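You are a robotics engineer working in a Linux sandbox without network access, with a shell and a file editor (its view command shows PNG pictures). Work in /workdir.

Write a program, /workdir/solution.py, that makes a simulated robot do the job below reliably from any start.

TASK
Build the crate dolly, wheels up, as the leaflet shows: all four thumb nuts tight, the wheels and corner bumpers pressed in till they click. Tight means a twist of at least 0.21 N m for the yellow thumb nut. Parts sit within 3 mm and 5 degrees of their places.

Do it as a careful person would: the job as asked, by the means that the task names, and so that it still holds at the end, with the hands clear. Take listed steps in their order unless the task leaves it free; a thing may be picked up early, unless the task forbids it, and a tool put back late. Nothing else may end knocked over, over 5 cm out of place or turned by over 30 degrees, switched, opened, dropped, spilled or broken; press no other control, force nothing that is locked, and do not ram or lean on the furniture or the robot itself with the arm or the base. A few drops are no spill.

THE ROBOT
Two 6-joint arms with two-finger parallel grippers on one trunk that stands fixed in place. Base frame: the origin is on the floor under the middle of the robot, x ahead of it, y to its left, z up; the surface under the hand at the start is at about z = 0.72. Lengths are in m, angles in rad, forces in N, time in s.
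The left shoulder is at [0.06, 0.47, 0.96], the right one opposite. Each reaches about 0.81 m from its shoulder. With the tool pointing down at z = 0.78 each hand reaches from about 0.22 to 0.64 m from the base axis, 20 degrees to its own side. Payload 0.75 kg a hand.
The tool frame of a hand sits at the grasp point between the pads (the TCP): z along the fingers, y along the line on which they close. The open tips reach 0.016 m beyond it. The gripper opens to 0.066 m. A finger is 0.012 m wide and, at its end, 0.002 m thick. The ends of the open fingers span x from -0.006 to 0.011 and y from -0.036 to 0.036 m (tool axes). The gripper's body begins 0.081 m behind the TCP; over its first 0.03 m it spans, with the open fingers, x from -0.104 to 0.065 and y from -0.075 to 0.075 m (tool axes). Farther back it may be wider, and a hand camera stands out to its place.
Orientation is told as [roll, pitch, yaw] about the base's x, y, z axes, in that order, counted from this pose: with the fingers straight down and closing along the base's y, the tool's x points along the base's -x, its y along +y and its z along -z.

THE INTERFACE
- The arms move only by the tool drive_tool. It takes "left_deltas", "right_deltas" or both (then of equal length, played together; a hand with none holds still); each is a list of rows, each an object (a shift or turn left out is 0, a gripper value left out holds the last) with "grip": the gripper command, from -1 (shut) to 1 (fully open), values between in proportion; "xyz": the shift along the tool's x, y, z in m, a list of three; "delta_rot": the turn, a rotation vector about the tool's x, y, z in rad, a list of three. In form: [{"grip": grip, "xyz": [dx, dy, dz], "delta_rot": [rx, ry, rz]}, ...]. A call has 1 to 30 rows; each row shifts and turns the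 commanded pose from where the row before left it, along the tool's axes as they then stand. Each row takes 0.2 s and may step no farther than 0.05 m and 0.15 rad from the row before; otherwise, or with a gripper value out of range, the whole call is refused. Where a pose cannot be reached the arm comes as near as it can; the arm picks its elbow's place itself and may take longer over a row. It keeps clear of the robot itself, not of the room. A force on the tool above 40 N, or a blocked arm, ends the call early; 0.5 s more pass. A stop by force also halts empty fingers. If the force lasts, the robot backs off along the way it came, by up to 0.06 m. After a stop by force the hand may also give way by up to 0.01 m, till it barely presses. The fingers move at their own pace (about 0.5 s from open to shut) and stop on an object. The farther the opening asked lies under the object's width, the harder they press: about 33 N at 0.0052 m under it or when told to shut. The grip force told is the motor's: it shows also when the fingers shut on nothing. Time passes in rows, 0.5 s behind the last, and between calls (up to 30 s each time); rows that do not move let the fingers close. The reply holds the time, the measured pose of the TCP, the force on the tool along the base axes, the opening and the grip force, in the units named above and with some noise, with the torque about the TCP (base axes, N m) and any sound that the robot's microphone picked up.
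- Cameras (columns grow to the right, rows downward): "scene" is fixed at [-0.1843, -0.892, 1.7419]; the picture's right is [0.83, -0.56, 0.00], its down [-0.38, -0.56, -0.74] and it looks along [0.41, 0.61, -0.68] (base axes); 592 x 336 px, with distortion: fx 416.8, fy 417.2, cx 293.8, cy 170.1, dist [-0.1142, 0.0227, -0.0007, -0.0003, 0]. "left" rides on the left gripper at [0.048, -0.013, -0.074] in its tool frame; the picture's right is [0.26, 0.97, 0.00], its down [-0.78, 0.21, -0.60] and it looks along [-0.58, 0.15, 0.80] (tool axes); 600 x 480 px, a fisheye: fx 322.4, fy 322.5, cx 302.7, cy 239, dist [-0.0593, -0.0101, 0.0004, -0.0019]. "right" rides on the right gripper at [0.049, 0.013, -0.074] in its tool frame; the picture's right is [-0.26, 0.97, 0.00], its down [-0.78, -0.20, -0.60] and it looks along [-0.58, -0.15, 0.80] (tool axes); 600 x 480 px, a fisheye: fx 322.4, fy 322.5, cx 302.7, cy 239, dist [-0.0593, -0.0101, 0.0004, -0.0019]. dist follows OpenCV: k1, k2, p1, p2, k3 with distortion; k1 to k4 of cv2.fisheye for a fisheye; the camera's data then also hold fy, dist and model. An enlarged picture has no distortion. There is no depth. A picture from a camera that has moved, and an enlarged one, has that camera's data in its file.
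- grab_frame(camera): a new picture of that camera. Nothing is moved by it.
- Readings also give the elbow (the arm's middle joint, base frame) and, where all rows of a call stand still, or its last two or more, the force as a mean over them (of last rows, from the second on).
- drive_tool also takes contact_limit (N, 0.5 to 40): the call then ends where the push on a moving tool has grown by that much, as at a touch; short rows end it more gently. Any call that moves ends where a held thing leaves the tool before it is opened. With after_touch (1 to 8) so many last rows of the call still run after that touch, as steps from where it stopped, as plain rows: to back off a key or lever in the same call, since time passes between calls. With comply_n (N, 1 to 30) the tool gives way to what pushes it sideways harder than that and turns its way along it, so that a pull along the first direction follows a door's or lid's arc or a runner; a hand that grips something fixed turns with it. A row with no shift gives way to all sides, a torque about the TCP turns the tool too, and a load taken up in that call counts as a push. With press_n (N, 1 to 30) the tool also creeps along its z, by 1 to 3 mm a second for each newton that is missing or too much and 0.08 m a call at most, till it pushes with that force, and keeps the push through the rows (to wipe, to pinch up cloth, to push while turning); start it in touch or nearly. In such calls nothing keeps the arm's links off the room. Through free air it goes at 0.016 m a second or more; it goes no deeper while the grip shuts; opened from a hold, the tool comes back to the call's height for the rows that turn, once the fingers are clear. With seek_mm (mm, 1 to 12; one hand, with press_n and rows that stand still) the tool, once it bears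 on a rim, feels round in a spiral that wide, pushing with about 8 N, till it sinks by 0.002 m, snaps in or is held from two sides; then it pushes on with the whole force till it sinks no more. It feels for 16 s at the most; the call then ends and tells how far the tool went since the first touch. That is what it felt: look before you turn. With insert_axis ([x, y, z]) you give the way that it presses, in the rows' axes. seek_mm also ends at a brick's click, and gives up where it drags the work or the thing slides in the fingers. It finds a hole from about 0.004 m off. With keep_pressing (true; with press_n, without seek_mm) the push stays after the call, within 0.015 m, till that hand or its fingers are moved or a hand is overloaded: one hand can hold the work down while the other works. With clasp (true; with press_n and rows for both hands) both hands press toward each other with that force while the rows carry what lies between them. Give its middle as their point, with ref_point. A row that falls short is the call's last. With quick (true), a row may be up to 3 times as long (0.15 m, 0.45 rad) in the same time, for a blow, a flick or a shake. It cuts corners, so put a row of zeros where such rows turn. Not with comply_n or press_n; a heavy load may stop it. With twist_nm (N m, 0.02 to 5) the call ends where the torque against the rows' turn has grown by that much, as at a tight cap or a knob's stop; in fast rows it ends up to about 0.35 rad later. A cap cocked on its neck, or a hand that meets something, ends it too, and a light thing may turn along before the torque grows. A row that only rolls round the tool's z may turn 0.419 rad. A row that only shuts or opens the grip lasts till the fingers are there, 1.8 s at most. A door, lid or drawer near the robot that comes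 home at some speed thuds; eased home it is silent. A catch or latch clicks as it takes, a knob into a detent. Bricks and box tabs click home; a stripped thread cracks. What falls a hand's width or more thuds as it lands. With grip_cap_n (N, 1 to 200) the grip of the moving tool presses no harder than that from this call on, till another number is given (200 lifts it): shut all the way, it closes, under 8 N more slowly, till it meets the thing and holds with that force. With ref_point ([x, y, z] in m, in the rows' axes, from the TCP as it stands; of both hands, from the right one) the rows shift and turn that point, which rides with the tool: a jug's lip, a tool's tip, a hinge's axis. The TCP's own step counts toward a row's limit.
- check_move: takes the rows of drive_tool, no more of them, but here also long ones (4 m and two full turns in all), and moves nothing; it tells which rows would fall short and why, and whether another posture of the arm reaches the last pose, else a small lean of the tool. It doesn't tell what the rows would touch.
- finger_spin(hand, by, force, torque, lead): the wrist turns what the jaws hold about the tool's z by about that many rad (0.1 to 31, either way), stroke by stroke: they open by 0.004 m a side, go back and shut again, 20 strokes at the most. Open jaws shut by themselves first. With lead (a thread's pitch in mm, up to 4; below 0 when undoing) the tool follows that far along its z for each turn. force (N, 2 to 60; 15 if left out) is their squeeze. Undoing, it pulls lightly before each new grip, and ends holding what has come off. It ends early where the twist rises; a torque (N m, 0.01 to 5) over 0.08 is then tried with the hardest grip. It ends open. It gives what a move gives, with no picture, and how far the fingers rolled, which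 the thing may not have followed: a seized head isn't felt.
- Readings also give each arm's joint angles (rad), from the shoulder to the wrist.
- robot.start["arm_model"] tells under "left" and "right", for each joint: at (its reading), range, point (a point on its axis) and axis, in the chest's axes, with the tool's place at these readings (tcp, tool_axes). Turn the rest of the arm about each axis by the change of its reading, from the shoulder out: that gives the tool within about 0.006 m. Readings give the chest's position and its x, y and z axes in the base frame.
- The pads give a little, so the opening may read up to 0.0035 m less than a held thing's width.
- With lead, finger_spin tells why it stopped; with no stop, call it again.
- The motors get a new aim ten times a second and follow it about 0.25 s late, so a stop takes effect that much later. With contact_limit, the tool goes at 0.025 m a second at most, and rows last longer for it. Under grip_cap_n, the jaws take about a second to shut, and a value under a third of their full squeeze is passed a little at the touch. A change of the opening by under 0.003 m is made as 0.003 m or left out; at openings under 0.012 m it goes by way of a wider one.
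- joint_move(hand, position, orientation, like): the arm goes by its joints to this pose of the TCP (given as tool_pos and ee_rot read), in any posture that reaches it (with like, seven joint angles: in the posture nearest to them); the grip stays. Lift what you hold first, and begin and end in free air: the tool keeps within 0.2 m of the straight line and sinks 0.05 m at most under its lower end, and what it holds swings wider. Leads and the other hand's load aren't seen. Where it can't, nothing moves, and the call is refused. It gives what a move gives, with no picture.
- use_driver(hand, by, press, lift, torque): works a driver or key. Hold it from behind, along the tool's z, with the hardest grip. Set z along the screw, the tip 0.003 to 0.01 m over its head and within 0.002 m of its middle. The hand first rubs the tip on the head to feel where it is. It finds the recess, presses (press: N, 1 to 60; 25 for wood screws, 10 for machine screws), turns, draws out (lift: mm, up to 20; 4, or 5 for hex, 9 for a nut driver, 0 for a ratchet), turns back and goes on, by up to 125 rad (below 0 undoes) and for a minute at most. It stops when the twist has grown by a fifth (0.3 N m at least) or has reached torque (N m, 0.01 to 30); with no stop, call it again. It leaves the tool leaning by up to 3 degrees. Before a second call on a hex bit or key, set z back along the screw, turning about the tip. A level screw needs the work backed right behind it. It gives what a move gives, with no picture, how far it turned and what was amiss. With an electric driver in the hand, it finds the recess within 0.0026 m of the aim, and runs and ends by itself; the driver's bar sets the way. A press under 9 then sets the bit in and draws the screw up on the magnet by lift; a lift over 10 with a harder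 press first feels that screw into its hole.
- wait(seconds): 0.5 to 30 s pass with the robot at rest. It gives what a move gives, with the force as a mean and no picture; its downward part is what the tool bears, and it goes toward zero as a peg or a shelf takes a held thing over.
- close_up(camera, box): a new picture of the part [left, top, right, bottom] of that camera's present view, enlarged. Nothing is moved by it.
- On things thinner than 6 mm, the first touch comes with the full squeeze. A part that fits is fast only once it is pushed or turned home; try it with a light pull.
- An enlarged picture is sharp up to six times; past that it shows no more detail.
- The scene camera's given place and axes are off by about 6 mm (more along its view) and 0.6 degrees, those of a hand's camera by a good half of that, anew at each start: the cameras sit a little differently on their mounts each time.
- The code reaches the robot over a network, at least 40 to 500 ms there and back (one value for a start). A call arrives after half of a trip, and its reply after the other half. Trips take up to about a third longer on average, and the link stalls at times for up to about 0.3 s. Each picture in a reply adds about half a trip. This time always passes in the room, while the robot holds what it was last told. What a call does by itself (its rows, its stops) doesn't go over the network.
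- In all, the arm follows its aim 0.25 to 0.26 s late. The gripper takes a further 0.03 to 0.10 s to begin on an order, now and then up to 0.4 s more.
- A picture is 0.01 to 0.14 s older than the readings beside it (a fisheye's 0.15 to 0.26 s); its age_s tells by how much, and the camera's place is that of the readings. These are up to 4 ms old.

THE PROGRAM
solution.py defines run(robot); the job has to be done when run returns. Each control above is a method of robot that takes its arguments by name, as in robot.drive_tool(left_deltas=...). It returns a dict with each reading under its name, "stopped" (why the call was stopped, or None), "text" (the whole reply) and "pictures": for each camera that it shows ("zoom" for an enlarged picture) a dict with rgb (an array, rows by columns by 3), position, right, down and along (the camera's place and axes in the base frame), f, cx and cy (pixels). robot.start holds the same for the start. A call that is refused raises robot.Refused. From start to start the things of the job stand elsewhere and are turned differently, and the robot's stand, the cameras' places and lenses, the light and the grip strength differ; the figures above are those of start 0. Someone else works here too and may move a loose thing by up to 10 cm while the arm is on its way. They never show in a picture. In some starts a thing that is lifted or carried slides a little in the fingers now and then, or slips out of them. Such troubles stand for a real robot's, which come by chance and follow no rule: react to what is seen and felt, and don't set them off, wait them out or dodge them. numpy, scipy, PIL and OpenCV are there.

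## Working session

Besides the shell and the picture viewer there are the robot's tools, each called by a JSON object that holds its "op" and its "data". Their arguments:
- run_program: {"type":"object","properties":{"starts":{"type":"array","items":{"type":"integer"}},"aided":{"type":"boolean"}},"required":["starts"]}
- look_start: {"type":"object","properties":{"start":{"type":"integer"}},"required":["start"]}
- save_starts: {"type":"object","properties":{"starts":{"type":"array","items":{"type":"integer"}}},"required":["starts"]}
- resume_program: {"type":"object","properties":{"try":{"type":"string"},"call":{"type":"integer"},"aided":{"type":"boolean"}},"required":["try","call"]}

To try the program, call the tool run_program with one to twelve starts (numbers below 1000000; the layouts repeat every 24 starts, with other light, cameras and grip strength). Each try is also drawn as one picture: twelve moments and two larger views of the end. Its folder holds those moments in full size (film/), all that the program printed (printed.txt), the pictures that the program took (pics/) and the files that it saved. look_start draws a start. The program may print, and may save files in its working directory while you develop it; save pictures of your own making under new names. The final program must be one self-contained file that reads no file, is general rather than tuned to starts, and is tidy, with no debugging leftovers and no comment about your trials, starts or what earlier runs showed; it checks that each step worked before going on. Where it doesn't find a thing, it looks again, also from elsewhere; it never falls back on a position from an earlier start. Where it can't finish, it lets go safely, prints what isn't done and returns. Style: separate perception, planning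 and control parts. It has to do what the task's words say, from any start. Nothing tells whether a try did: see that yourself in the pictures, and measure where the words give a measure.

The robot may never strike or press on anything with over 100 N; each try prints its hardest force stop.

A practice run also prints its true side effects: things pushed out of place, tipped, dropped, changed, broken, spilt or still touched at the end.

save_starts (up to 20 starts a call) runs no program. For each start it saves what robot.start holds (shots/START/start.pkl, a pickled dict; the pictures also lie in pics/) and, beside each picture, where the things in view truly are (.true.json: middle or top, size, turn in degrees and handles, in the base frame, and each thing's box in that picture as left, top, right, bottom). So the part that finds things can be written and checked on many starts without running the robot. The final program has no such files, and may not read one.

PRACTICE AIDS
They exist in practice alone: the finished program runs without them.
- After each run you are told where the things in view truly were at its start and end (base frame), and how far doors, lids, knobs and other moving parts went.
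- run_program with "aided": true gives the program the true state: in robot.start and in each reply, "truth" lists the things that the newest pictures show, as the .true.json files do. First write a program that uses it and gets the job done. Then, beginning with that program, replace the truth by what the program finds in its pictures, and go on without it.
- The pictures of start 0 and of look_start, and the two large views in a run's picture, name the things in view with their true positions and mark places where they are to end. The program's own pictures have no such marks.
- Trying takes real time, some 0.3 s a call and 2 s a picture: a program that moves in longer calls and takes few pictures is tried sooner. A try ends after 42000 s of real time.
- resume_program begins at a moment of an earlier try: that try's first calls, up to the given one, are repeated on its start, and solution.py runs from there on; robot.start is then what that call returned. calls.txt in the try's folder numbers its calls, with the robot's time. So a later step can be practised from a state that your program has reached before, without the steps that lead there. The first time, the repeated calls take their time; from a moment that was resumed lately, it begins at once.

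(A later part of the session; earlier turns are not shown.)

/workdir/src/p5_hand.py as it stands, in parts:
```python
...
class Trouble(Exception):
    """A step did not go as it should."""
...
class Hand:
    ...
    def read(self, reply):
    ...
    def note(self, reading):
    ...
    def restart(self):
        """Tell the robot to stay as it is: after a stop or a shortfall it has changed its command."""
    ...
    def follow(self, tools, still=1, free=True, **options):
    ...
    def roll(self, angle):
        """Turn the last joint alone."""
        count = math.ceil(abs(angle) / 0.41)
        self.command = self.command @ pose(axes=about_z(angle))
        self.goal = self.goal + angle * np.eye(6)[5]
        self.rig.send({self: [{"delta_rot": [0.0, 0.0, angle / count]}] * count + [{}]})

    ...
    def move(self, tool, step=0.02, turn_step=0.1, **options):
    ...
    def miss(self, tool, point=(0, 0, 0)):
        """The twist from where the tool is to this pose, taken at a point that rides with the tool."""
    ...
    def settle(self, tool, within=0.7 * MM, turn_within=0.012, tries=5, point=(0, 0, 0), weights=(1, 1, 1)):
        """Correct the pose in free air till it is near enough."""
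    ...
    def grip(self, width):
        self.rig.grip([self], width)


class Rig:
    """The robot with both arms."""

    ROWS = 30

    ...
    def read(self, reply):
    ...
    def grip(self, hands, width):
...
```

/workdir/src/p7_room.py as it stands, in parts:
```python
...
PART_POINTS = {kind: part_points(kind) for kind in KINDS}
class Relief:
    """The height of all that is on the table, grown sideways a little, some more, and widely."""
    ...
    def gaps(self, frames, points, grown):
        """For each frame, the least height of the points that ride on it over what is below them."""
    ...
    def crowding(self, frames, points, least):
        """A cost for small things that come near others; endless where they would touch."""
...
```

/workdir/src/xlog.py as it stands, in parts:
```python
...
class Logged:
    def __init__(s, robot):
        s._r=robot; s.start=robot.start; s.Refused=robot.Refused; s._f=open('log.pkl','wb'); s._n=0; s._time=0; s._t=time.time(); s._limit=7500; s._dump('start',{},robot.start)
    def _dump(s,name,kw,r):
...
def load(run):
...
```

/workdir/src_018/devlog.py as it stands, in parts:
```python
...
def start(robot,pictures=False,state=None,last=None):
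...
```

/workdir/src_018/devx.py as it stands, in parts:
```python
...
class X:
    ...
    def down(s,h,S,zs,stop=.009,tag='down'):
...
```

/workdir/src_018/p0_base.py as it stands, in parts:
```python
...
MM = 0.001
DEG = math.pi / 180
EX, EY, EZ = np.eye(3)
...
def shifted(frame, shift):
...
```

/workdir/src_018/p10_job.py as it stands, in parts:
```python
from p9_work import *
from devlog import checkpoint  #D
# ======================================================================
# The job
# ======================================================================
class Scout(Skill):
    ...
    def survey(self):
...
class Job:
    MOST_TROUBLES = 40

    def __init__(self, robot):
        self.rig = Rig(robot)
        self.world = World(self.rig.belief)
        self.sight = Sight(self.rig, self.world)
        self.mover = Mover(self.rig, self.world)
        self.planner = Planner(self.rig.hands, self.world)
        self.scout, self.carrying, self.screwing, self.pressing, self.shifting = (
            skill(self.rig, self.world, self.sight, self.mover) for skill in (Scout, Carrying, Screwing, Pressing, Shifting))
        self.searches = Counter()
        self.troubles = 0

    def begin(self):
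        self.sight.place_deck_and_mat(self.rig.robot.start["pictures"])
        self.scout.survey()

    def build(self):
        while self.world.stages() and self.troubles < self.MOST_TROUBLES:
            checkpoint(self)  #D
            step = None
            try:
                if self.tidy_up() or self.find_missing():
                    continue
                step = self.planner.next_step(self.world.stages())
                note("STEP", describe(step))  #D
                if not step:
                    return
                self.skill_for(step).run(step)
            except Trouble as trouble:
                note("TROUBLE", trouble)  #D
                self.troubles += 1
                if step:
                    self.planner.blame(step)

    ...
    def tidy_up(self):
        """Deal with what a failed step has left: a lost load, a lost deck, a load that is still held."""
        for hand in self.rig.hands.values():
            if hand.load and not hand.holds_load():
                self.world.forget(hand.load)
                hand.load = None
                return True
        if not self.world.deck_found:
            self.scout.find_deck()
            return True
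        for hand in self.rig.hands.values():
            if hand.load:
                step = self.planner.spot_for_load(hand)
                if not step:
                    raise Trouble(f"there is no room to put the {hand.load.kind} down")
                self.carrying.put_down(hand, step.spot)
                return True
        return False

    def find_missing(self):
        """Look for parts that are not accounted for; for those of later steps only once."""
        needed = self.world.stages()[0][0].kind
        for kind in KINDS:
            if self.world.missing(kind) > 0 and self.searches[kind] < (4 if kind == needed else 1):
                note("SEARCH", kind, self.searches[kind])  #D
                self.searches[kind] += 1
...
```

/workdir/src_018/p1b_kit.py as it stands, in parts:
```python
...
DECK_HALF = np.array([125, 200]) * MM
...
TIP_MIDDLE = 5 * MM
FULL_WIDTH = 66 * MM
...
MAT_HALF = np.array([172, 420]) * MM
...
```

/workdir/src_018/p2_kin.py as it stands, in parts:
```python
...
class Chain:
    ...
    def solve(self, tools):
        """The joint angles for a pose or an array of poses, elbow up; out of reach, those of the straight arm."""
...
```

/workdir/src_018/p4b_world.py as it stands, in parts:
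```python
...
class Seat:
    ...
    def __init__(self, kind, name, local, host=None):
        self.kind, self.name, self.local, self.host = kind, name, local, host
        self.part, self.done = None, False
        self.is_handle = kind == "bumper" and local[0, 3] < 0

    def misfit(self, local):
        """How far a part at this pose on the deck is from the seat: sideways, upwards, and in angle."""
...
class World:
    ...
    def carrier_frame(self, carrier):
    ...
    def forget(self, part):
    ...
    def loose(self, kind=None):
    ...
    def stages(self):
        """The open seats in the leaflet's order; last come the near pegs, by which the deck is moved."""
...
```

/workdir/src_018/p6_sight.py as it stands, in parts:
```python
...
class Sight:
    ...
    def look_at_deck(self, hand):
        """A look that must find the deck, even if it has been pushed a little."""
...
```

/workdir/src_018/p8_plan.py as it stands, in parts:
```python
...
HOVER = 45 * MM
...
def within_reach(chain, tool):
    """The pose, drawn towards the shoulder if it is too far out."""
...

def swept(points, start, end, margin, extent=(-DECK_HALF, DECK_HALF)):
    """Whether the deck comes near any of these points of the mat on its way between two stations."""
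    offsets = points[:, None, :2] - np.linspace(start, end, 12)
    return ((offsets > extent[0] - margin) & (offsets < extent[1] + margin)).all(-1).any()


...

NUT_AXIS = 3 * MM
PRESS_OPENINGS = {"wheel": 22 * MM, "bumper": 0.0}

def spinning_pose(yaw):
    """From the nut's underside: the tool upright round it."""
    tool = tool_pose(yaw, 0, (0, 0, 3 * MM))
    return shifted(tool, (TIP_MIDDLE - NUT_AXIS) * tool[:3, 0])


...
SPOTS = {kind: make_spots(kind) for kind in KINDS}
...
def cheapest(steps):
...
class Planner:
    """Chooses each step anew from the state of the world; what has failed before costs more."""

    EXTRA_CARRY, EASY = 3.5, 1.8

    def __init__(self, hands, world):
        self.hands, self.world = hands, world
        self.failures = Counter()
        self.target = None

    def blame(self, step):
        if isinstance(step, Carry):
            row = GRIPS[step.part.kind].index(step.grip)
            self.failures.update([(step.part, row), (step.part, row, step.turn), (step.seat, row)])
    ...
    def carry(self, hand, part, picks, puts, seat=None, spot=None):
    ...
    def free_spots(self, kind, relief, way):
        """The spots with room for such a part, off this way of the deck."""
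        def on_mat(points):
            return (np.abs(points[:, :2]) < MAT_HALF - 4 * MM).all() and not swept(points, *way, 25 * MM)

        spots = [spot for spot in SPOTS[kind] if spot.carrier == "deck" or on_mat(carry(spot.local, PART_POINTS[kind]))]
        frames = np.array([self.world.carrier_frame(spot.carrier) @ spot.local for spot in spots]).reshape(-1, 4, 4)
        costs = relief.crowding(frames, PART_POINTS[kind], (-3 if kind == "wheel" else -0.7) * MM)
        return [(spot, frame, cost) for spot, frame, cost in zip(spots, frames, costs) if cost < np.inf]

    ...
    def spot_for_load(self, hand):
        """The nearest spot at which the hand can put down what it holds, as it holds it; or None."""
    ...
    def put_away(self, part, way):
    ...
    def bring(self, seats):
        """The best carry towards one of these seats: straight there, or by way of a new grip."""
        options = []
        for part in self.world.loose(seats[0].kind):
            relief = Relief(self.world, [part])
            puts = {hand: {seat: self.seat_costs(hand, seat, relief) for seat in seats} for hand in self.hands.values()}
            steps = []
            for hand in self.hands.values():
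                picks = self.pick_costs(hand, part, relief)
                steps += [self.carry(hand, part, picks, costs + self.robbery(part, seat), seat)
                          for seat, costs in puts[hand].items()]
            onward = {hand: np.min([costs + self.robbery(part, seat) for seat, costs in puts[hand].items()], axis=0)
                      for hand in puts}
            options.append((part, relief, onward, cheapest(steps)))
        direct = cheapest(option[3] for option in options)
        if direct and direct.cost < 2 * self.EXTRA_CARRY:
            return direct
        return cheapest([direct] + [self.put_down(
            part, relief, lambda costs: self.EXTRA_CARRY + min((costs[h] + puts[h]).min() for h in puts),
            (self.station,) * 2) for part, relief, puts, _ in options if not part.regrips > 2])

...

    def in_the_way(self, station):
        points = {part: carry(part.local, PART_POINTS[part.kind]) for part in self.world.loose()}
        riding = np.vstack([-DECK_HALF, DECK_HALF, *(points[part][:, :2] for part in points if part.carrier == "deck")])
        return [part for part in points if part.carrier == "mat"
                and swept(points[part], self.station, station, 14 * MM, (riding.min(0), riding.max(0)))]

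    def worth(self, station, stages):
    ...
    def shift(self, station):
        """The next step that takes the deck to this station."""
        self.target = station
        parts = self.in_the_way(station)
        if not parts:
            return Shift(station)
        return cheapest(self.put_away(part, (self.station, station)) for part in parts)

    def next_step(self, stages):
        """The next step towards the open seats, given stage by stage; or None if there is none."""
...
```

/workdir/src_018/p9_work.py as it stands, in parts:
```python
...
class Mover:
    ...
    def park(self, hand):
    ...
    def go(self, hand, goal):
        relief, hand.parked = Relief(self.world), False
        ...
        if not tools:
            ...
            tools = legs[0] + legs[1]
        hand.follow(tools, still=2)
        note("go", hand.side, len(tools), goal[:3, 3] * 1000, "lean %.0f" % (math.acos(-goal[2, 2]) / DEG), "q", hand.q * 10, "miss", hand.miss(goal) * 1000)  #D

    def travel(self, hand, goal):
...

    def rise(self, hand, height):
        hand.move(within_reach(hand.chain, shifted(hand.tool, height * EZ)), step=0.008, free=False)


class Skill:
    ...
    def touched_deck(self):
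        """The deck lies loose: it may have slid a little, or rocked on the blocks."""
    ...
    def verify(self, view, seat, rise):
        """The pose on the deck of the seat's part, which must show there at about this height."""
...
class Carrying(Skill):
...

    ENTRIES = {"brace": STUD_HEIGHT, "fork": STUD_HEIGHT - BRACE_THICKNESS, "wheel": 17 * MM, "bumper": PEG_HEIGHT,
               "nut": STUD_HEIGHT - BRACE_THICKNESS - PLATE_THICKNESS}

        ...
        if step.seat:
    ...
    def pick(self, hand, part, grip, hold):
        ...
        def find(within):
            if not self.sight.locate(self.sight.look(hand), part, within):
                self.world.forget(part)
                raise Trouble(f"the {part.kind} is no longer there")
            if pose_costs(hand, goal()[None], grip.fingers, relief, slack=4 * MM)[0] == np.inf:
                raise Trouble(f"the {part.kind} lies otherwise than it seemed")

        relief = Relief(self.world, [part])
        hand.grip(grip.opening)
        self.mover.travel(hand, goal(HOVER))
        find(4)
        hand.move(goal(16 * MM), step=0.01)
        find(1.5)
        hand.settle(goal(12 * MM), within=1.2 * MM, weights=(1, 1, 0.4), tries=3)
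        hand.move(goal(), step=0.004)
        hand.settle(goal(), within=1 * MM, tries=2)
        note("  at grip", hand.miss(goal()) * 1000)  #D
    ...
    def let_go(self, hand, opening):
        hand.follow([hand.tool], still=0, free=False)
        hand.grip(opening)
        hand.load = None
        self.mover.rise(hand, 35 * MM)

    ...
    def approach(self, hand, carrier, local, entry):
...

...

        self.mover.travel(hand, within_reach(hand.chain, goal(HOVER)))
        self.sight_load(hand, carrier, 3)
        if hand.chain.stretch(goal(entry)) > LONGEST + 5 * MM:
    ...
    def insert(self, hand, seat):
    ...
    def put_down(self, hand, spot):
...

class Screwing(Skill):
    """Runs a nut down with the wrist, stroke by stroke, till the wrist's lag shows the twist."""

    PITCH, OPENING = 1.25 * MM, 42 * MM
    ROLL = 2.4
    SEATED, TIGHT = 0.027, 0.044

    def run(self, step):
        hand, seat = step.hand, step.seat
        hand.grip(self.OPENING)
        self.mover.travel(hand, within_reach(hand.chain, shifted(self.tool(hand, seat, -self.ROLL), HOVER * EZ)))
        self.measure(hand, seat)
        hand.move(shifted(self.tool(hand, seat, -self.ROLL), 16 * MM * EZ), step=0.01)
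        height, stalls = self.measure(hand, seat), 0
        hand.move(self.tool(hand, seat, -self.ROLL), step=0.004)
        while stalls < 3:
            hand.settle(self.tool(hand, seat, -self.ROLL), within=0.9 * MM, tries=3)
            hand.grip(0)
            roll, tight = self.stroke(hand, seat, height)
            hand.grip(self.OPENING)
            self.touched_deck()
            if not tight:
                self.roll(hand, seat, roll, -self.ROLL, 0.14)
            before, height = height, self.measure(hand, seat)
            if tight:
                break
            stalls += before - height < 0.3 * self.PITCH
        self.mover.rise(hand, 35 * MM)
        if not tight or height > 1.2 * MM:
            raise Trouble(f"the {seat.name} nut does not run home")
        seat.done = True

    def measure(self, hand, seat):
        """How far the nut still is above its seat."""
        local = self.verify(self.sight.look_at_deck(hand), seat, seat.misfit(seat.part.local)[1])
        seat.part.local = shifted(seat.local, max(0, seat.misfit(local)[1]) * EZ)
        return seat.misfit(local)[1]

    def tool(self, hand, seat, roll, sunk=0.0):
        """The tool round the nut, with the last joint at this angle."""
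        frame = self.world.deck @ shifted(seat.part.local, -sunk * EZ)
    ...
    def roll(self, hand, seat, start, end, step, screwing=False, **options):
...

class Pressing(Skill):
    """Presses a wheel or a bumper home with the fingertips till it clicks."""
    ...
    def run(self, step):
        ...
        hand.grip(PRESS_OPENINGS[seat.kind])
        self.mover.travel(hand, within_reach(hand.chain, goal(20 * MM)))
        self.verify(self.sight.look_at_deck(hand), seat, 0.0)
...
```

```bash
cd /workdir && ls runs/018_start0 | grep -v "^o0\|^o1\|^s0\|^s1" | head -20; cat runs/018_start0/printed.txt | tail -20; grep -E "  turn" runs/018_start0/x.txt | awk '{print $3,$5,$7}' | tr '\n' ';' | head -c 2500
```

```text
calls.txt
film
film.png
log.pkl
pics
printed.txt
solution.py
x.txt
stopped early
2.40 6 0.03;2.40 11 -0.03;2.40 4 0.01;2.40 3 0.04;2.40 5 0.01;2.40 10 0.07;2.40 5 -0.02;-0.02 6 0.03;0.28 3 0.07;0.58 5 0.00;0.88 12 0.07;1.18 13 0.09;1.48 8 0.09;1.78 23 0.16;2.08 32 0.34;2.18 44 0.38;2.40 9 0.10;2.40 4 0.03;2.40 2 -0.01;2.40 10 0.07;2.40 6 0.04;2.40 8 0.02;2.40 6 0.06;1.36 5 0.06;1.66 17 0.21;1.96 15 0.21;2.26 57 0.51;2.40 7 -0.02;2.40 7 0.02;2.40 7 0.07;2.40 1 0.00;2.40 -1 0.06;2.40 6 0.06;2.40 -3 0.02;1.17 8 0.04;1.47 -0 0.04;1.77 9 0.09;2.07 24 0.25;2.37 40 0.42;2.47 57 0.56;2.40 3 0.05;2.40 6 0.05;2.40 5 0.05;2.40 8 0.09;2.40 8 0.04;2.40 6 0.06;2.40 0 0.02;2.40 19 0.17;2.40 19 0.15;-1.67 42 0.36;-1.57 33 0.27;-1.47 80 0.74;
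```

```bash
cd /workdir && python3 - <<'EOF'
import re
def sub(path, old, new, count=1):
    s=open(path).read()
    assert s.count(old)>=1, (path, old)
    if count==1: assert s.count(old)==1, (path, old, s.count(old))
    open(path,'w').write(s.replace(old,new))
W='src/p9_work.py'
sub(W,'''        hand.follow(tools, still=2)
        note("go"''','''        hand.trim *= 0.5
        hand.follow(tools, still=2)
        if np.linalg.norm(hand.miss(goal)[:3]) > 14 * MM:
            note("LARGE MISS", hand.miss(goal) * 1000)  #D
            hand.restart()
        note("go"''')
sub(W,'''    def rise(self, hand, height):''','''    def hover(self, hand, goal):
        """Travel to a pose from which the hand is to go down."""
        goal = within_reach(hand.chain, goal)
        self.travel(hand, goal)
        hand.settle(goal, within=3.5 * MM, turn_within=0.04, tries=3)

    def rise(self, hand, height):''')
sub(W,'"wheel": 17 * MM','"wheel": 34 * MM')
sub(W,'''        self.mover.travel(hand, goal(HOVER))
        find(4)''','''        self.mover.hover(hand, goal(HOVER))
        find(4)''')
sub(W,'self.mover.travel(hand, within_reach(hand.chain, goal(HOVER)))\n        self.sight_load','self.mover.hover(hand, goal(HOVER))\n        self.sight_load')
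sub(W,'self.mover.travel(hand, within_reach(hand.chain, goal(20 * MM)))','self.mover.hover(hand, goal(20 * MM))')
s=open(W).read()
a=s.index('class Screwing(Skill):'); b=s.index('class Pressing(Skill):')
s=s[:a]+'''class Screwing(Skill):
    """Runs a nut down with the wrist, stroke by stroke, till the wrist feels it grow tight."""

    PITCH, OPENING, UNSURE = 1.25 * MM, 42 * MM, 1.9 * MM
    ROLL, LONG_STEP, SHORT_STEP = 2.7, 0.4, 0.08
    SEATED = 0.28
    TIGHT = {1: 0.48, 2: 0.41, 7: 0.31}

    def run(self, step):
        hand, seat = step.hand, step.seat
        hand.grip(self.OPENING)
        self.mover.hover(hand, self.tool(hand, seat, HOVER))
        self.measure(hand, seat)
        hand.move(self.tool(hand, seat, 16 * MM), step=0.01)
        height, stalls = self.measure(hand, seat), 0
        hand.settle(self.tool(hand, seat, 14 * MM), within=1.5 * MM, weights=(1, 1, 0.4), tries=3)
        hand.move(self.tool(hand, seat), step=0.004)
        while stalls < 3 and not self.stroke(hand, seat, height):
            hand.roll(-self.ROLL - hand.goal[5])
            before, height = height, self.measure(hand, seat)
            stalls += before - height < 0.25 * self.PITCH
        self.mover.rise(hand, 35 * MM)
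        seat.leeway += 0.5 * MM
        if stalls == 3 or self.measure(hand, seat) > 1.1 * MM + seat.leeway:
            raise Trouble(f"the {seat.name} nut does not run home")
        seat.done = True

    def measure(self, hand, seat):
        """How far the nut still is above its seat."""
        local = self.verify(self.sight.look_at_deck(hand), seat, seat.misfit(seat.part.local)[1])
        seat.part.local = shifted(seat.local, max(0, seat.misfit(local)[1]) * EZ)
        return seat.misfit(local)[1]

    def tool(self, hand, seat, rise=0.0):
        """The tool round the nut, with the last joint turned back for a stroke."""
        frame = self.world.deck @ shifted(seat.part.local, rise * EZ)
        return frame @ spinning_pose((hand.chain.solve(frame @ spinning_pose(0))[5] + self.ROLL) / DEG)

    def stroke(self, hand, seat, height):
        """Grip the nut, bear down on it and turn it; tells whether it is tight."""
        free = (height - self.UNSURE) / self.PITCH * 2 * math.pi
        hand.settle(self.tool(hand, seat), within=0.9 * MM, tries=3)
        hand.grip(0)
        try:
            hand.follow([self.tool(hand, seat, -1.2 * MM if free > 2 * self.ROLL else -3.5 * MM)], still=0, free=False)
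            tight = self.turn(hand, free)
            hand.roll(hand.q[5] - hand.goal[5]) if tight else None
        finally:
            hand.grip(self.OPENING)
            self.touched_deck()
        return tight

    def turn(self, hand, free):
        """Turn to the end of the stroke: at one go as far as the nut is sure to run free, then by feel."""
        step, twists = max(free, self.SHORT_STEP), [0.0]
        while hand.goal[5] < self.ROLL - 0.01:
            hand.roll(min(step, self.ROLL - hand.goal[5]))
            twists.append(-hand.torque @ hand.tool[:3, 2])
            note("  turn %.2f lag %.0f twist %.2f" % (hand.goal[5], (hand.goal - hand.q)[5] * 1000, twists[-1]), hand.force, hand.width * 1000)  #D
            if any(min(twists[-count:]) > twist for count, twist in self.TIGHT.items()):
                return True
            step = self.SHORT_STEP if twists[-1] > self.SEATED else self.LONG_STEP
        return False


'''+s[b:]
open(W,'w').write(s)
sub('src/p4b_world.py','self.part, self.done = None, False\n','self.part, self.done, self.leeway = None, False, 0.0\n')
P='src/p8_plan.py'
sub(P,'NUT_AXIS = 3 * MM\n','')
sub(P,'(TIP_MIDDLE - NUT_AXIS) * tool[:3, 0]','TIP_MIDDLE * tool[:3, 0]')
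sub(P,'''        def on_mat(points):
            return (np.abs(points[:, :2]) < MAT_HALF - 4 * MM).all() and not swept(points, *way, 25 * MM)

        spots = [spot for spot in SPOTS[kind] if spot.carrier == "deck" or on_mat(carry(spot.local, PART_POINTS[kind]))]
        frames = np.array([self.world.carrier_frame(spot.carrier) @ spot.local for spot in spots]).reshape(-1, 4, 4)
        costs = relief.crowding(frames, PART_POINTS[kind], (-3 if kind == "wheel" else -0.7) * MM)
''','''        def cost(spot):
            points = carry(spot.local, PART_POINTS[kind])[:, :2]
            if spot.carrier == "deck":
                return max(0, (np.abs(points) - DECK_HALF).max()) / (30 * MM)
            return 0 if (np.abs(points) < MAT_HALF - 4 * MM).all() and not swept(points, *way, 25 * MM, extent) else np.inf

        extent = self.extent()
        spots = [spot for spot in SPOTS[kind] if cost(spot) < np.inf]
        frames = np.array([self.world.carrier_frame(spot.carrier) @ spot.local for spot in spots]).reshape(-1, 4, 4)
        costs = relief.crowding(frames, PART_POINTS[kind], (-3 if kind == "wheel" else -0.7) * MM) + [*map(cost, spots)]
''')
sub(P,'''    def in_the_way(self, station):
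        points = {part: carry(part.local, PART_POINTS[part.kind]) for part in self.world.loose()}
        riding = np.vstack([-DECK_HALF, DECK_HALF, *(points[part][:, :2] for part in points if part.carrier == "deck")])
        return [part for part in points if part.carrier == "mat"
                and swept(points[part], self.station, station, 14 * MM, (riding.min(0), riding.max(0)))]
''','''    def extent(self):
        """The corners of the deck with the loose parts that ride on it."""
        points = np.vstack([-DECK_HALF, DECK_HALF, *(carry(part.local, PART_POINTS[part.kind])[:, :2]
                                                     for part in self.world.loose() if part.carrier == "deck")])
        return points.min(0), points.max(0)

    def in_the_way(self, station):
        extent = self.extent()
        return [part for part in self.world.loose() if part.carrier == "mat"
                and swept(carry(part.local, PART_POINTS[part.kind]), self.station, station, 14 * MM, extent)]
''')
sub(P,'def swept(points, start, end, margin, extent=(-DECK_HALF, DECK_HALF)):','def swept(points, start, end, margin, extent):')
sub(P,'''        return cheapest(self.put_away(part, (self.station, station)) for part in parts)''','''        if all(part.regrips < self.MOST_REGRIPS for part in parts):
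            return cheapest(self.put_away(part, (self.station, station)) for part in parts)''')
sub(P,'if not part.regrips > 2]','if part.regrips < self.MOST_REGRIPS]')
sub(P,'    EXTRA_CARRY, EASY = 3.5, 1.8\n','    EXTRA_CARRY, EASY = 3.5, 1.8\n    MOST_REGRIPS = 4\n')
J='src/p10_job.py'
sub(J,'    MOST_TROUBLES = 40\n','    MOST_STEPS, MOST_TROUBLES = 130, 40\n')
sub(J,'''        self.scout.survey()
''','''        for hand in self.rig.hands.values():
            hand.restart()
        self.scout.survey()
''')
sub(J,'''        while self.world.stages() and self.troubles < self.MOST_TROUBLES:
''','''        for _ in range(self.MOST_STEPS):
            if not self.world.stages() or self.troubles >= self.MOST_TROUBLES:
                return
''')
EOF
cd tmp && (timeout 280 python3 t_plan.py 0 3 5 6 > a.txt 2>&1 & timeout 280 python3 t_plan.py 1 4 7 8 > b.txt 2>&1; wait; cat a.txt b.txt)
```

```text
0 (0, 0) 5s n32 top862 [2, 4, 4, 4, 4] Rbr:n0/0 Rbr:f31/31 Rfo:fr8/8 Lfo:fl15/16 Lfo:nl0/0 Rfo:nr0/0 Lnu:nl0/0 fl0 Rnu:nr7/8 fr0 <<-50,22>> Lnu:fl1/1 fl1 Rnu:fr14/11 fr1 Rwh:fr0/1 fr1 Lwh:fl46/44!8 fl1 Rwh:nr39/49!10 fr1 Lwh:nl40/49!10 fl1 Lbu:fl0/1 fl1 Rbu:fr7/8 fr1 <<40,0>> Lbu:nl2/0 fl0 Rbu:nr15/24 fr0
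3 (0.05, 0.05) 6s n35 top862 [2, 4, 4, 4, 4] Lbr:n8/8 Rbr:@d-12,-9016/16 Rfo:@m20,-3850/0 Rfo:@m-140,-3308/8 <<-94,-22>> Rbr:f16/16 Rfo:fr0/2 Lfo:fl1/2 Lfo:nl1/2 Rfo:nr0/2 Rnu:fr1/2 fr2 Lnu:fl1/2 fl2 Lnu:nl4/2 fl2 Rnu:nr15/44 fr2 Rwh:fr0/2 fr5 Rwh:nr25/28 fr5 Lwh:fl45/43!7 fl5 Lwh:nl40/48!10 fl5 Lbu:fl0/2 fl5 Rbu:fr1/2 fr5 <<40,0>> Lbu:nl1/0 fl0 Rbu:nr5/8 fr0
5 (0.1, 0.05) 6s n35 top866 [2, 4, 3, 4, 5] Lbr:n24/24 Rbr:@d-12,-9024/24!6 Rfo:@m-140,-3300/0 Rfo:@m60,-38516/16 <<-135,-22>> Rbr:f16/16 Rfo:fr0/0 Lfo:fl0/0 Rfo:nr0/0 Lfo:nl8/8 Rnu:fr1/0 fr0 Lnu:fl1/0 fl0 Lnu:nl9/8 fl0 MISSING nut Rwh:fr1/0 fr0 Lwh:fl45/45!8 fl0 <<-50,0>> Rwh:nr15/1 fr1 Lwh:nl45/44!10 fl1 Lbu:fl12/12 fl11 Rbu:fr9/24 fr17 <<40,0>> Rbu:nr1/0 fr0 Lbu:nl14/12 fl0
6 (0.05, -0.1) 6s n33 top866 [2, 4, 4, 4, 4] Rbr:n0/0 Rbr:f24/24 Rfo:fr8/8 Lfo:nl16/16 Rfo:nr13/12 <<-94,-11>> Lfo:fl24/24 Rnu:fr0/2 fr2 Rnu:nr1/2 fr2 Lnu:nl12/10 fr2 Rnu:fl29/30 fr2 Rwh:fr0/2 fr2 Lwh:fl15/15 fr11 Lwh:nl40/48!9 fr2 Rwh:@m105,-32835/55!13 Rwh:nr0/2 fr2 Rbu:fr0/2 fr2 Lbu:fl14/16 fl17 <<40,0>> Lbu:nl0/0 fl0 Rbu:nr8/8 fr0
1 (0, -0.05) 5s n32 top861 [2, 4, 4, 4, 4] Rbr:n0/0 Rbr:f24/24 Rfo:fr0/0 Lfo:nl0/0 Rfo:nr1/0 Lfo:fl24/24 Rnu:fr5/8 fr0 Lnu:nl7/8 fr0 Rnu:nr9/8 fr0 <<-50,55>> Lnu:fl12/11 fl1 Rwh:fr1/1 fr1 Lwh:fl45/44!9 fl1 Rwh:nr41/49!10 fr1 Lwh:nl40/49!10 fl1 Lbu:fl1/1 fl1 Rbu:fr4/1 fr1 <<40,0>> Rbu:nr8/0 fr0 Lbu:nl6/12 fl0
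4 (0, 0.05) 5s n32 top850 [2, 4, 4, 4, 4] Lbr:n0/0 Lbr:f31/31 Lfo:fl8/8 Rfo:fr16/16 Rfo:nr1/0 Lfo:nl1/0 Rnu:nr2/0 fr0 Lnu:nl12/12 fl0 <<-50,-11>> Rnu:fr1/1 fr1 Lnu:fl7/11 fl1 Rwh:fr24/29 fr1 Lwh:fl44/44!7 fl1 Rwh:nr39/49!10 fr1 Lwh:nl40/49!10 fl1 Lbu:fl0/1 fl1 Rbu:fr4/1 fr1 <<40,0>> Rbu:nr9/8 fr0 Lbu:nl10/12 fl0
7 (0.05, 0.05) 7s n37 top862 [2, 4, 4, 4, 4] Lbr:n8/8 Lnu:@m-20,3853/0 Lnu:@m60,2754/8 Rbr:@d-12,-9016/16 Rfo:@m-20,-3850/0 Rfo:@m-140,-3300/0 <<-94,0>> Lbr:f24/24 Rfo:fr0/2 Lfo:fl0/2 Rfo:nr0/2 Lfo:nl8/8 Lnu:fl0/2 fl2 Rnu:fr6/6 fr2 Lnu:nl0/2 fl2 Rnu:nr1/2 fr2 Lwh:fl0/2 fl5 Rwh:fr0/2 fr5 Lwh:nl39/48!10 fl5 Rwh:nr40/48!10 fr2 Lbu:fl0/2 fl5 Rbu:fr1/8 fr5 <<40,0>> Rbu:nr11/12 fr0 Lbu:nl9/12 fl0
8 (0.05, -0.05) 8s n38 top866 [2, 4, 4, 4, 4] Rbr:n0/0 Lfo:@m-140,3851/0 Rbr:@d-12,024/24 Rfo:@m-60,-3850/0 Rfo:@m-60,-2750/0 <<-94,-33>> Rbr:f2/2 Rfo:fr0/2 Rfo:nr0/2 Lfo:nl0/2 Lfo:@m-20,27524/24!6 Lfo:fl16/16 Rnu:fr1/2 fr2 Lnu:nl7/6 fr2 Lnu:fl24/23 fr2 Rnu:nr12/30 fr2 Rwh:fr1/2 fr5 Lwh:fl45/43!8 fl11 Lwh:nl41/48!10 fl2 Rwh:@m105,-32835/55!13 Rwh:nr0/2 fr5 Rbu:fr1/2 fr2 Lbu:fl10/12 fl11 <<40,0>> Lbu:nl0/0 fl0 Rbu:nr7/8 fr0
```

```bash
cd /workdir && cat > tmp/ed.py <<'EOF'
def sub(path, old, new):
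    path='/workdir/src/'+path
    s=open(path).read()
    assert s.count(old)==1, (path, old, s.count(old))
    open(path,'w').write(s.replace(old,new))
def between(path, a, b, new):
    path='/workdir/src/'+path
    s=open(path).read()
    assert s.count(a)==1, (path, a, s.count(a))
    i=s.index(a); j=s.index(b,i+1) if b else len(s)
    open(path,'w').write(s[:i]+new+s[j:])
EOF
cd tmp && python3 - <<'EOF'
from ed import *
sub('p5_hand.py','count = math.ceil(abs(angle) / 0.41)','count = max(1, math.ceil(abs(angle) / 0.41))')
sub('p5_hand.py','''        self.rig.grip([self], width)
''','''        self.rig.grip([self], width)

    def release(self, width):
        """Stop pushing and twisting, then open the jaws."""
        self.follow([self.tool], still=0, free=False)
        self.grip(width)
''')
W='p9_work.py'
sub(W,'''        hand.follow([hand.tool], still=0, free=False)
        hand.grip(opening)
        hand.load = None
''','''        hand.release(opening)
        hand.load = None
''')
sub(W,'''            tight = self.turn(hand, free)
            hand.roll(hand.q[5] - hand.goal[5]) if tight else None
        finally:
            hand.grip(self.OPENING)
            self.touched_deck()
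        return tight
''','''            return self.turn(hand, free)
        finally:
            hand.release(self.OPENING)
            self.touched_deck()
''')
sub(W,'42 * MM, 1.9 * MM','42 * MM, 2.1 * MM')
sub(W,'''            self.world.forget(part)


class Screwing''','''            self.world.forget(part)

    def abandon(self, hand):
        """Lower the load onto whatever is under it, and let go."""
        part = hand.load
        gap = Relief(self.world).gaps(self.world.frame(part), PART_POINTS[part.kind], Relief.TIGHT)
        self.world.forget(part)
        try:
            hand.move(shifted(hand.tool, -gap * EZ), step=0.005, free=False)
        finally:
            self.let_go(hand, min(part.width + 13 * MM, FULL_WIDTH))


class Screwing''')
J='p10_job.py'
sub(J,'''            if hand.load:
                step = self.planner.spot_for_load(hand)
                if not step:
                    raise Trouble(f"there is no room to put the {hand.load.kind} down")
                self.carrying.put_down(hand, step.spot)
                return True
        return False
''','''            if hand.load:
                self.unload(hand)
                return True
        return False

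    def unload(self, hand):
        """Put the load down at a free spot; failing that twice, just where it is."""
        self.unloadings += 1
        step = self.planner.spot_for_load(hand) if self.unloadings < 3 else None
        if step:
            self.carrying.put_down(hand, step.spot)
        else:
            self.carrying.abandon(hand)
''')
sub(J,'''                step = self.planner.next_step(self.world.stages())
''','''                step, self.unloadings = self.planner.next_step(self.world.stages()), 0
''')
sub(J,'        self.troubles = 0\n','        self.troubles = self.unloadings = 0\n')
sub(J,'''        for hand in self.rig.hands.values():
            self.mover.park(hand)
        undone''','''        """Let go of what is still held, take the hands clear, and tell what is left to do."""
        for hand in self.rig.hands.values():
            with suppress(Trouble):
                if hand.load:
                    self.carrying.abandon(hand)
                self.mover.park(hand)
        undone''')
sub(J,'from devlog import checkpoint  #D\n','from devlog import checkpoint  #D\nfrom contextlib import suppress\n')
sub('xlog.py','s._limit=7500','s._limit=9000')
EOF
cd /workdir; python3 -m pyflakes --version; cat > solution.py <<'EOF'
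import sys
sys.path.insert(0, '/workdir/src')
import devlog, p10_job
def run(robot):
    try:
        p10_job.run(devlog.start(robot, pictures=True, last=lambda job: job.troubles >= 8))
    except SystemExit:
        print('stopped early')
EOF
cd tmp; (timeout 280 python3 t_plan.py 2 9 10 11 3:18 7:18 > a.txt 2>&1 & timeout 280 python3 t_plan.py 0:13 8:19 6:21 1:10 7:14 8:10 > b.txt 2>&1; wait; cat a.txt b.txt)
```

```text
2 (0, 0) 5s n32 top863 [2, 3, 4, 4, 4] Rbr:n0/0 Rbr:f31/31 Rfo:fr0/0 Lfo:fl16/16 Lfo:nl1/0 MISSING fork Lnu:nl1/0 fl0 Rnu:nr1/0 fr0 <<-50,22>> Lnu:fl1/1 fl1 Rnu:fr8/7 fr1 Lwh:fl0/1 fl1 Rwh:fr1/1 fr1 Rwh:nr1/1 fr1 Lwh:nl35/54!10 fl1 Rbu:fr0/1 fr1 Lbu:fl1/1 fl1 <<40,0>> Lbu:nl10/12 fl0 Rbu:nr13/12 fr0
9 (0, 0) 5s n32 top866 [2, 4, 4, 4, 4] Rbr:n0/0 Rbr:f31/31 Rfo:fr8/8 Lfo:fl16/16 Lfo:nl0/0 Rfo:nr1/0 Rnu:nr1/0 fr0 Lnu:nl8/8 fl0 <<-72,0>> Rnu:fr1/1 fr1 Lnu:fl12/11 fl1 Rwh:fr0/1 fr5 Rwh:nr1/1 fr1 Lwh:fl44/44!7 fl5 Lwh:nl40/49!10 fl1 Lbu:fl2/1 fl5 Rbu:fr1/1 fr1 <<40,0>> Lbu:nl5/0 fl0 Rbu:nr12/12 fr0
10 (0.1, -0.1) 5s n34 top866 [2, 4, 5, 4, 4] Rbr:n0/0 Rbr:@d-12,-4016/16 <<-135,-11>> Rbr:f0/0 Rfo:fr0/0 Lfo:nl0/0 Rfo:nr12/12 Lfo:fl24/24 Lnu:nl9/12 fr0 Rnu:fr1/0 fr0 Lnu:fl31/31 fr0 Rnu:nr34/38 fr0 Rwh:fr1/0 fr0 Lwh:fl30/15 fr12 <<-50,22>> Rwh:nr15/1 fr1 Lwh:nl45/44!9 fl5 Rbu:fr3/8 fr1 Lbu:fl30/30 fl29 <<40,0>> Rbu:nr8/8 fr0 Lbu:nl8/8 fl6
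11 (0, 0) 5s n32 top863 [2, 4, 4, 4, 4] Rbr:n0/0 Rbr:f31/31 Rfo:fr8/8 Lfo:fl16/16 Lfo:nl0/0 Rfo:nr1/0 Rnu:nr6/0 fr0 Lnu:nl12/12 fl0 <<-50,22>> Rnu:fr7/7 fr1 Lnu:fl12/11 fl1 Lwh:fl0/1 fl1 Rwh:fr0/1 fr1 Lwh:nl40/49!10 fl1 Rwh:nr40/49!10 fr1 Lbu:fl0/1 fl1 Rbu:fr1/1 fr1 <<40,0>> Rbu:nr1/0 fr0 Lbu:nl4/12 fl0
3 (0.1, 0.1) 5s n34 top867 [2, 4, 4, 4, 4] Lbr:n16/16 Rfo:@m20,-3850/0 Lbr:@d-12,4031/31 <<-135,-55>> Lbr:f16/16 Rfo:fr0/0 Lfo:fl1/0 Lfo:nl8/8 Rfo:nr24/24 Lnu:fl1/0 fl0 Rnu:fr7/8 fr0 Lnu:nl4/0 fl0 STUCK nut['near right'][array([ 175., -407.,   -2.])] Rwh:fr0/0 fr0 Lwh:fl45/45!8 fl0 <<-50,0>> Rwh:nr41/14!7 fr1 Lwh:nl45/44!10 fl1 Lbu:fl12/11 fl5 Rbu:fr11/23 fr23 <<40,0>> Rbu:nr1/0 fr0 Lbu:nl7/8 fl0
7 (0.1, 0.1) 6s n37 top868 [2, 4, 4, 4, 4] Lbr:n16/16 Rfo:@m-20,-3850/0 Lnu:@m-100,3853/0 Lnu:@m20,2754/8 Lbr:@d-12,4031/31 <<-135,-44>> Lbr:f16/16 Rfo:fr0/0 Lfo:fl0/0 Lfo:nl16/16 Rfo:nr16/16 Lnu:fl0/0 fl0 Rnu:fr6/8 fr0 Lnu:nl0/0 fl0 Rnu:nr1/0 fr0 Rwh:fr0/0 fr0 Lwh:fl15/0 fl0 <<-50,0>> Rwh:nr45/44!9 fr1 Lwh:nl44/44!10 fl1 Lbu:fl12/11 fl5 Rbu:fr17/23 fr23 <<40,0>> Rbu:nr1/0 fr0 Lbu:nl29/31 fl0
0 (0, -0.1) 6s n35 top866 [2, 4, 4, 4, 4] Rbr:f8/8 Rbr:n0/0 Rfo:fr0/0 Rfo:nr0/0 Lfo:nl7/8 Rnu:@m-20,-2750/0 <<-94,22>> Lfo:fl8/8 Rnu:fr0/2 fr2 Rnu:fl8/6 fr2 Lnu:nl1/2 fl2 Rnu:nr14/11 fr2 Rwh:fr0/2 fr2 Lwh:fl41/48!8 fl5 Rwh:@m105,-32849/40!13 Rwh:nr0/2 fr5 Lwh:@d-14,2041/48!14 Rwh:nl2/2 fl2 Lbu:fl0/2 fl5 Rbu:fr7/8 fr2 <<40,0>> Lbu:nl2/0 fl0 Rbu:nr15/24 fr0
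8 (0.1, -0.05) 6s n35 top864 [2, 4, 4, 4, 4] Rbr:n8/8 Lfo:@m-140,3851/0 Rbr:@d-12,-4031/31 <<-135,55>> Rbr:f16/16 Lfo:fl0/0 Rfo:fr0/0 Rfo:nr12/12 Lfo:nl31/31!7 Rnu:fr1/0 fr0 Lnu:fl8/8 fl0 Rnu:nr14/24 fr0 Lnu:nl24/24 fl0 Rwh:fr1/0 fr0 Lwh:fl46/45!9 fl0 <<-50,11>> Lwh:nl40/49!10 fl1 Rwh:nr45/44!11 fr1 Rbu:fr3/11 fr5 Lbu:fl22/23 fl23 <<40,0>> Lbu:nl0/0 fl0 Rbu:nr15/16 fr0
6 (0.05, 0) 6s n36 top863 [2, 4, 4, 4, 4] Rbr:n8/8 Lbr:@d-12,9016/16 Lfo:@m-100,3300/0 Lfo:@m-20,3850/0 Lnu:@d-109,753/0 <<-94,0>> Rbr:f16/16 Lfo:fl0/2 Rfo:fr0/2 Lfo:nl0/2 Rfo:nr1/2 Rnu:fr0/2 fr2 Lnu:fl6/6 fl2 Rnu:nr1/2 fr2 Lnu:nl8/6 fl2 Rwh:fr0/2 fr5 Lwh:fl1/2 fl5 Lwh:nl40/48!10 fl2 Rwh:nr35/53!11 fr5 Lbu:fl0/2 fl5 Rbu:fr0/2 fr5 <<40,0>> Lbu:nl2/0 fl0 Rbu:nr8/8 fr0
1 (0.1, -0.1) 5s n34 top866 [2, 4, 4, 4, 4] Rbr:n0/0 Rbr:@d-12,-4016/16 <<-135,-11>> Rbr:f0/0 Rfo:fr0/0 Lfo:nl0/0 Rfo:nr1/0 Lfo:fl24/24 Rnu:fr1/0 fr0 Lnu:nl12/12 fr0 Rnu:nr13/16 fr0 Lnu:fl30/31 fr0 Rwh:fr1/0 fr0 Lwh:fl40/50!8 fr12 <<-50,55>> Lwh:nl40/49!10 fl1 Rwh:nr44/44!10 fr1 Rbu:fr4/11 fr5 Lbu:fl17/23 fl23 <<40,0>> Lbu:nl16/16 fl6 Rbu:nr21/24 fr0
7 (0.1, 0.05) 7s n38 top865 [2, 4, 4, 4, 4] Lbr:n24/24 Lnu:@m-100,3853/0 Lnu:@m60,2754/8 Rbr:@d-12,-9024/24!6 Rfo:@m-140,-3300/0 Rfo:@m60,-38516/16 <<-135,0>> Lbr:f24/24 Rfo:fr0/0 Lfo:fl0/0 Rfo:nr0/0 Lfo:nl16/16 Lnu:fl0/0 fl0 Rnu:fr5/8 fr0 Lnu:nl0/0 fl0 Rnu:nr1/0 fr0 Rwh:fr0/0 fr0 Lwh:fl15/0 fl0 <<-50,0>> Rwh:nr45/44!10 fr1 Lwh:nl39/49!10 fl1 Lbu:fl12/12 fl11 Rbu:fr17/24 fr17 <<40,0>> Rbu:nr7/8 fr0 Lbu:nl29/31 fl0
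8 (0.1, -0.1) 5s n35 top866 [2, 4, 4, 4, 4] Rbr:n0/0 Rbr:@d-12,-4016/16 <<-135,-11>> Rbr:f0/0 Rfo:fr0/0 Lfo:nl1/0 Rfo:nr12/12 Lfo:@d-14,045/45!12 Rfo:fl12/12 Rnu:fr1/0 fr0 Lnu:nl12/12 fr0 Rnu:nr14/24 fr0 Lnu:fl30/31 fr0 Rwh:fr1/0 fr0 Lwh:fl46/45!8 fr12 <<-50,55>> Lwh:nl40/49!9 fl1 Rwh:nr45/44!10 fr1 Rbu:fr3/11 fr5 Lbu:fl22/23 fl23 <<40,0>> Lbu:nl8/8 fl6 Rbu:nr15/16 fr0
python3.13: No module named pyflakes
```

```bash
cd /workdir && cp -r src src_020 && python3 -c "
import sys; sys.path.insert(0,'src'); import p10_job; print('ok')"
```

```text
ok
```

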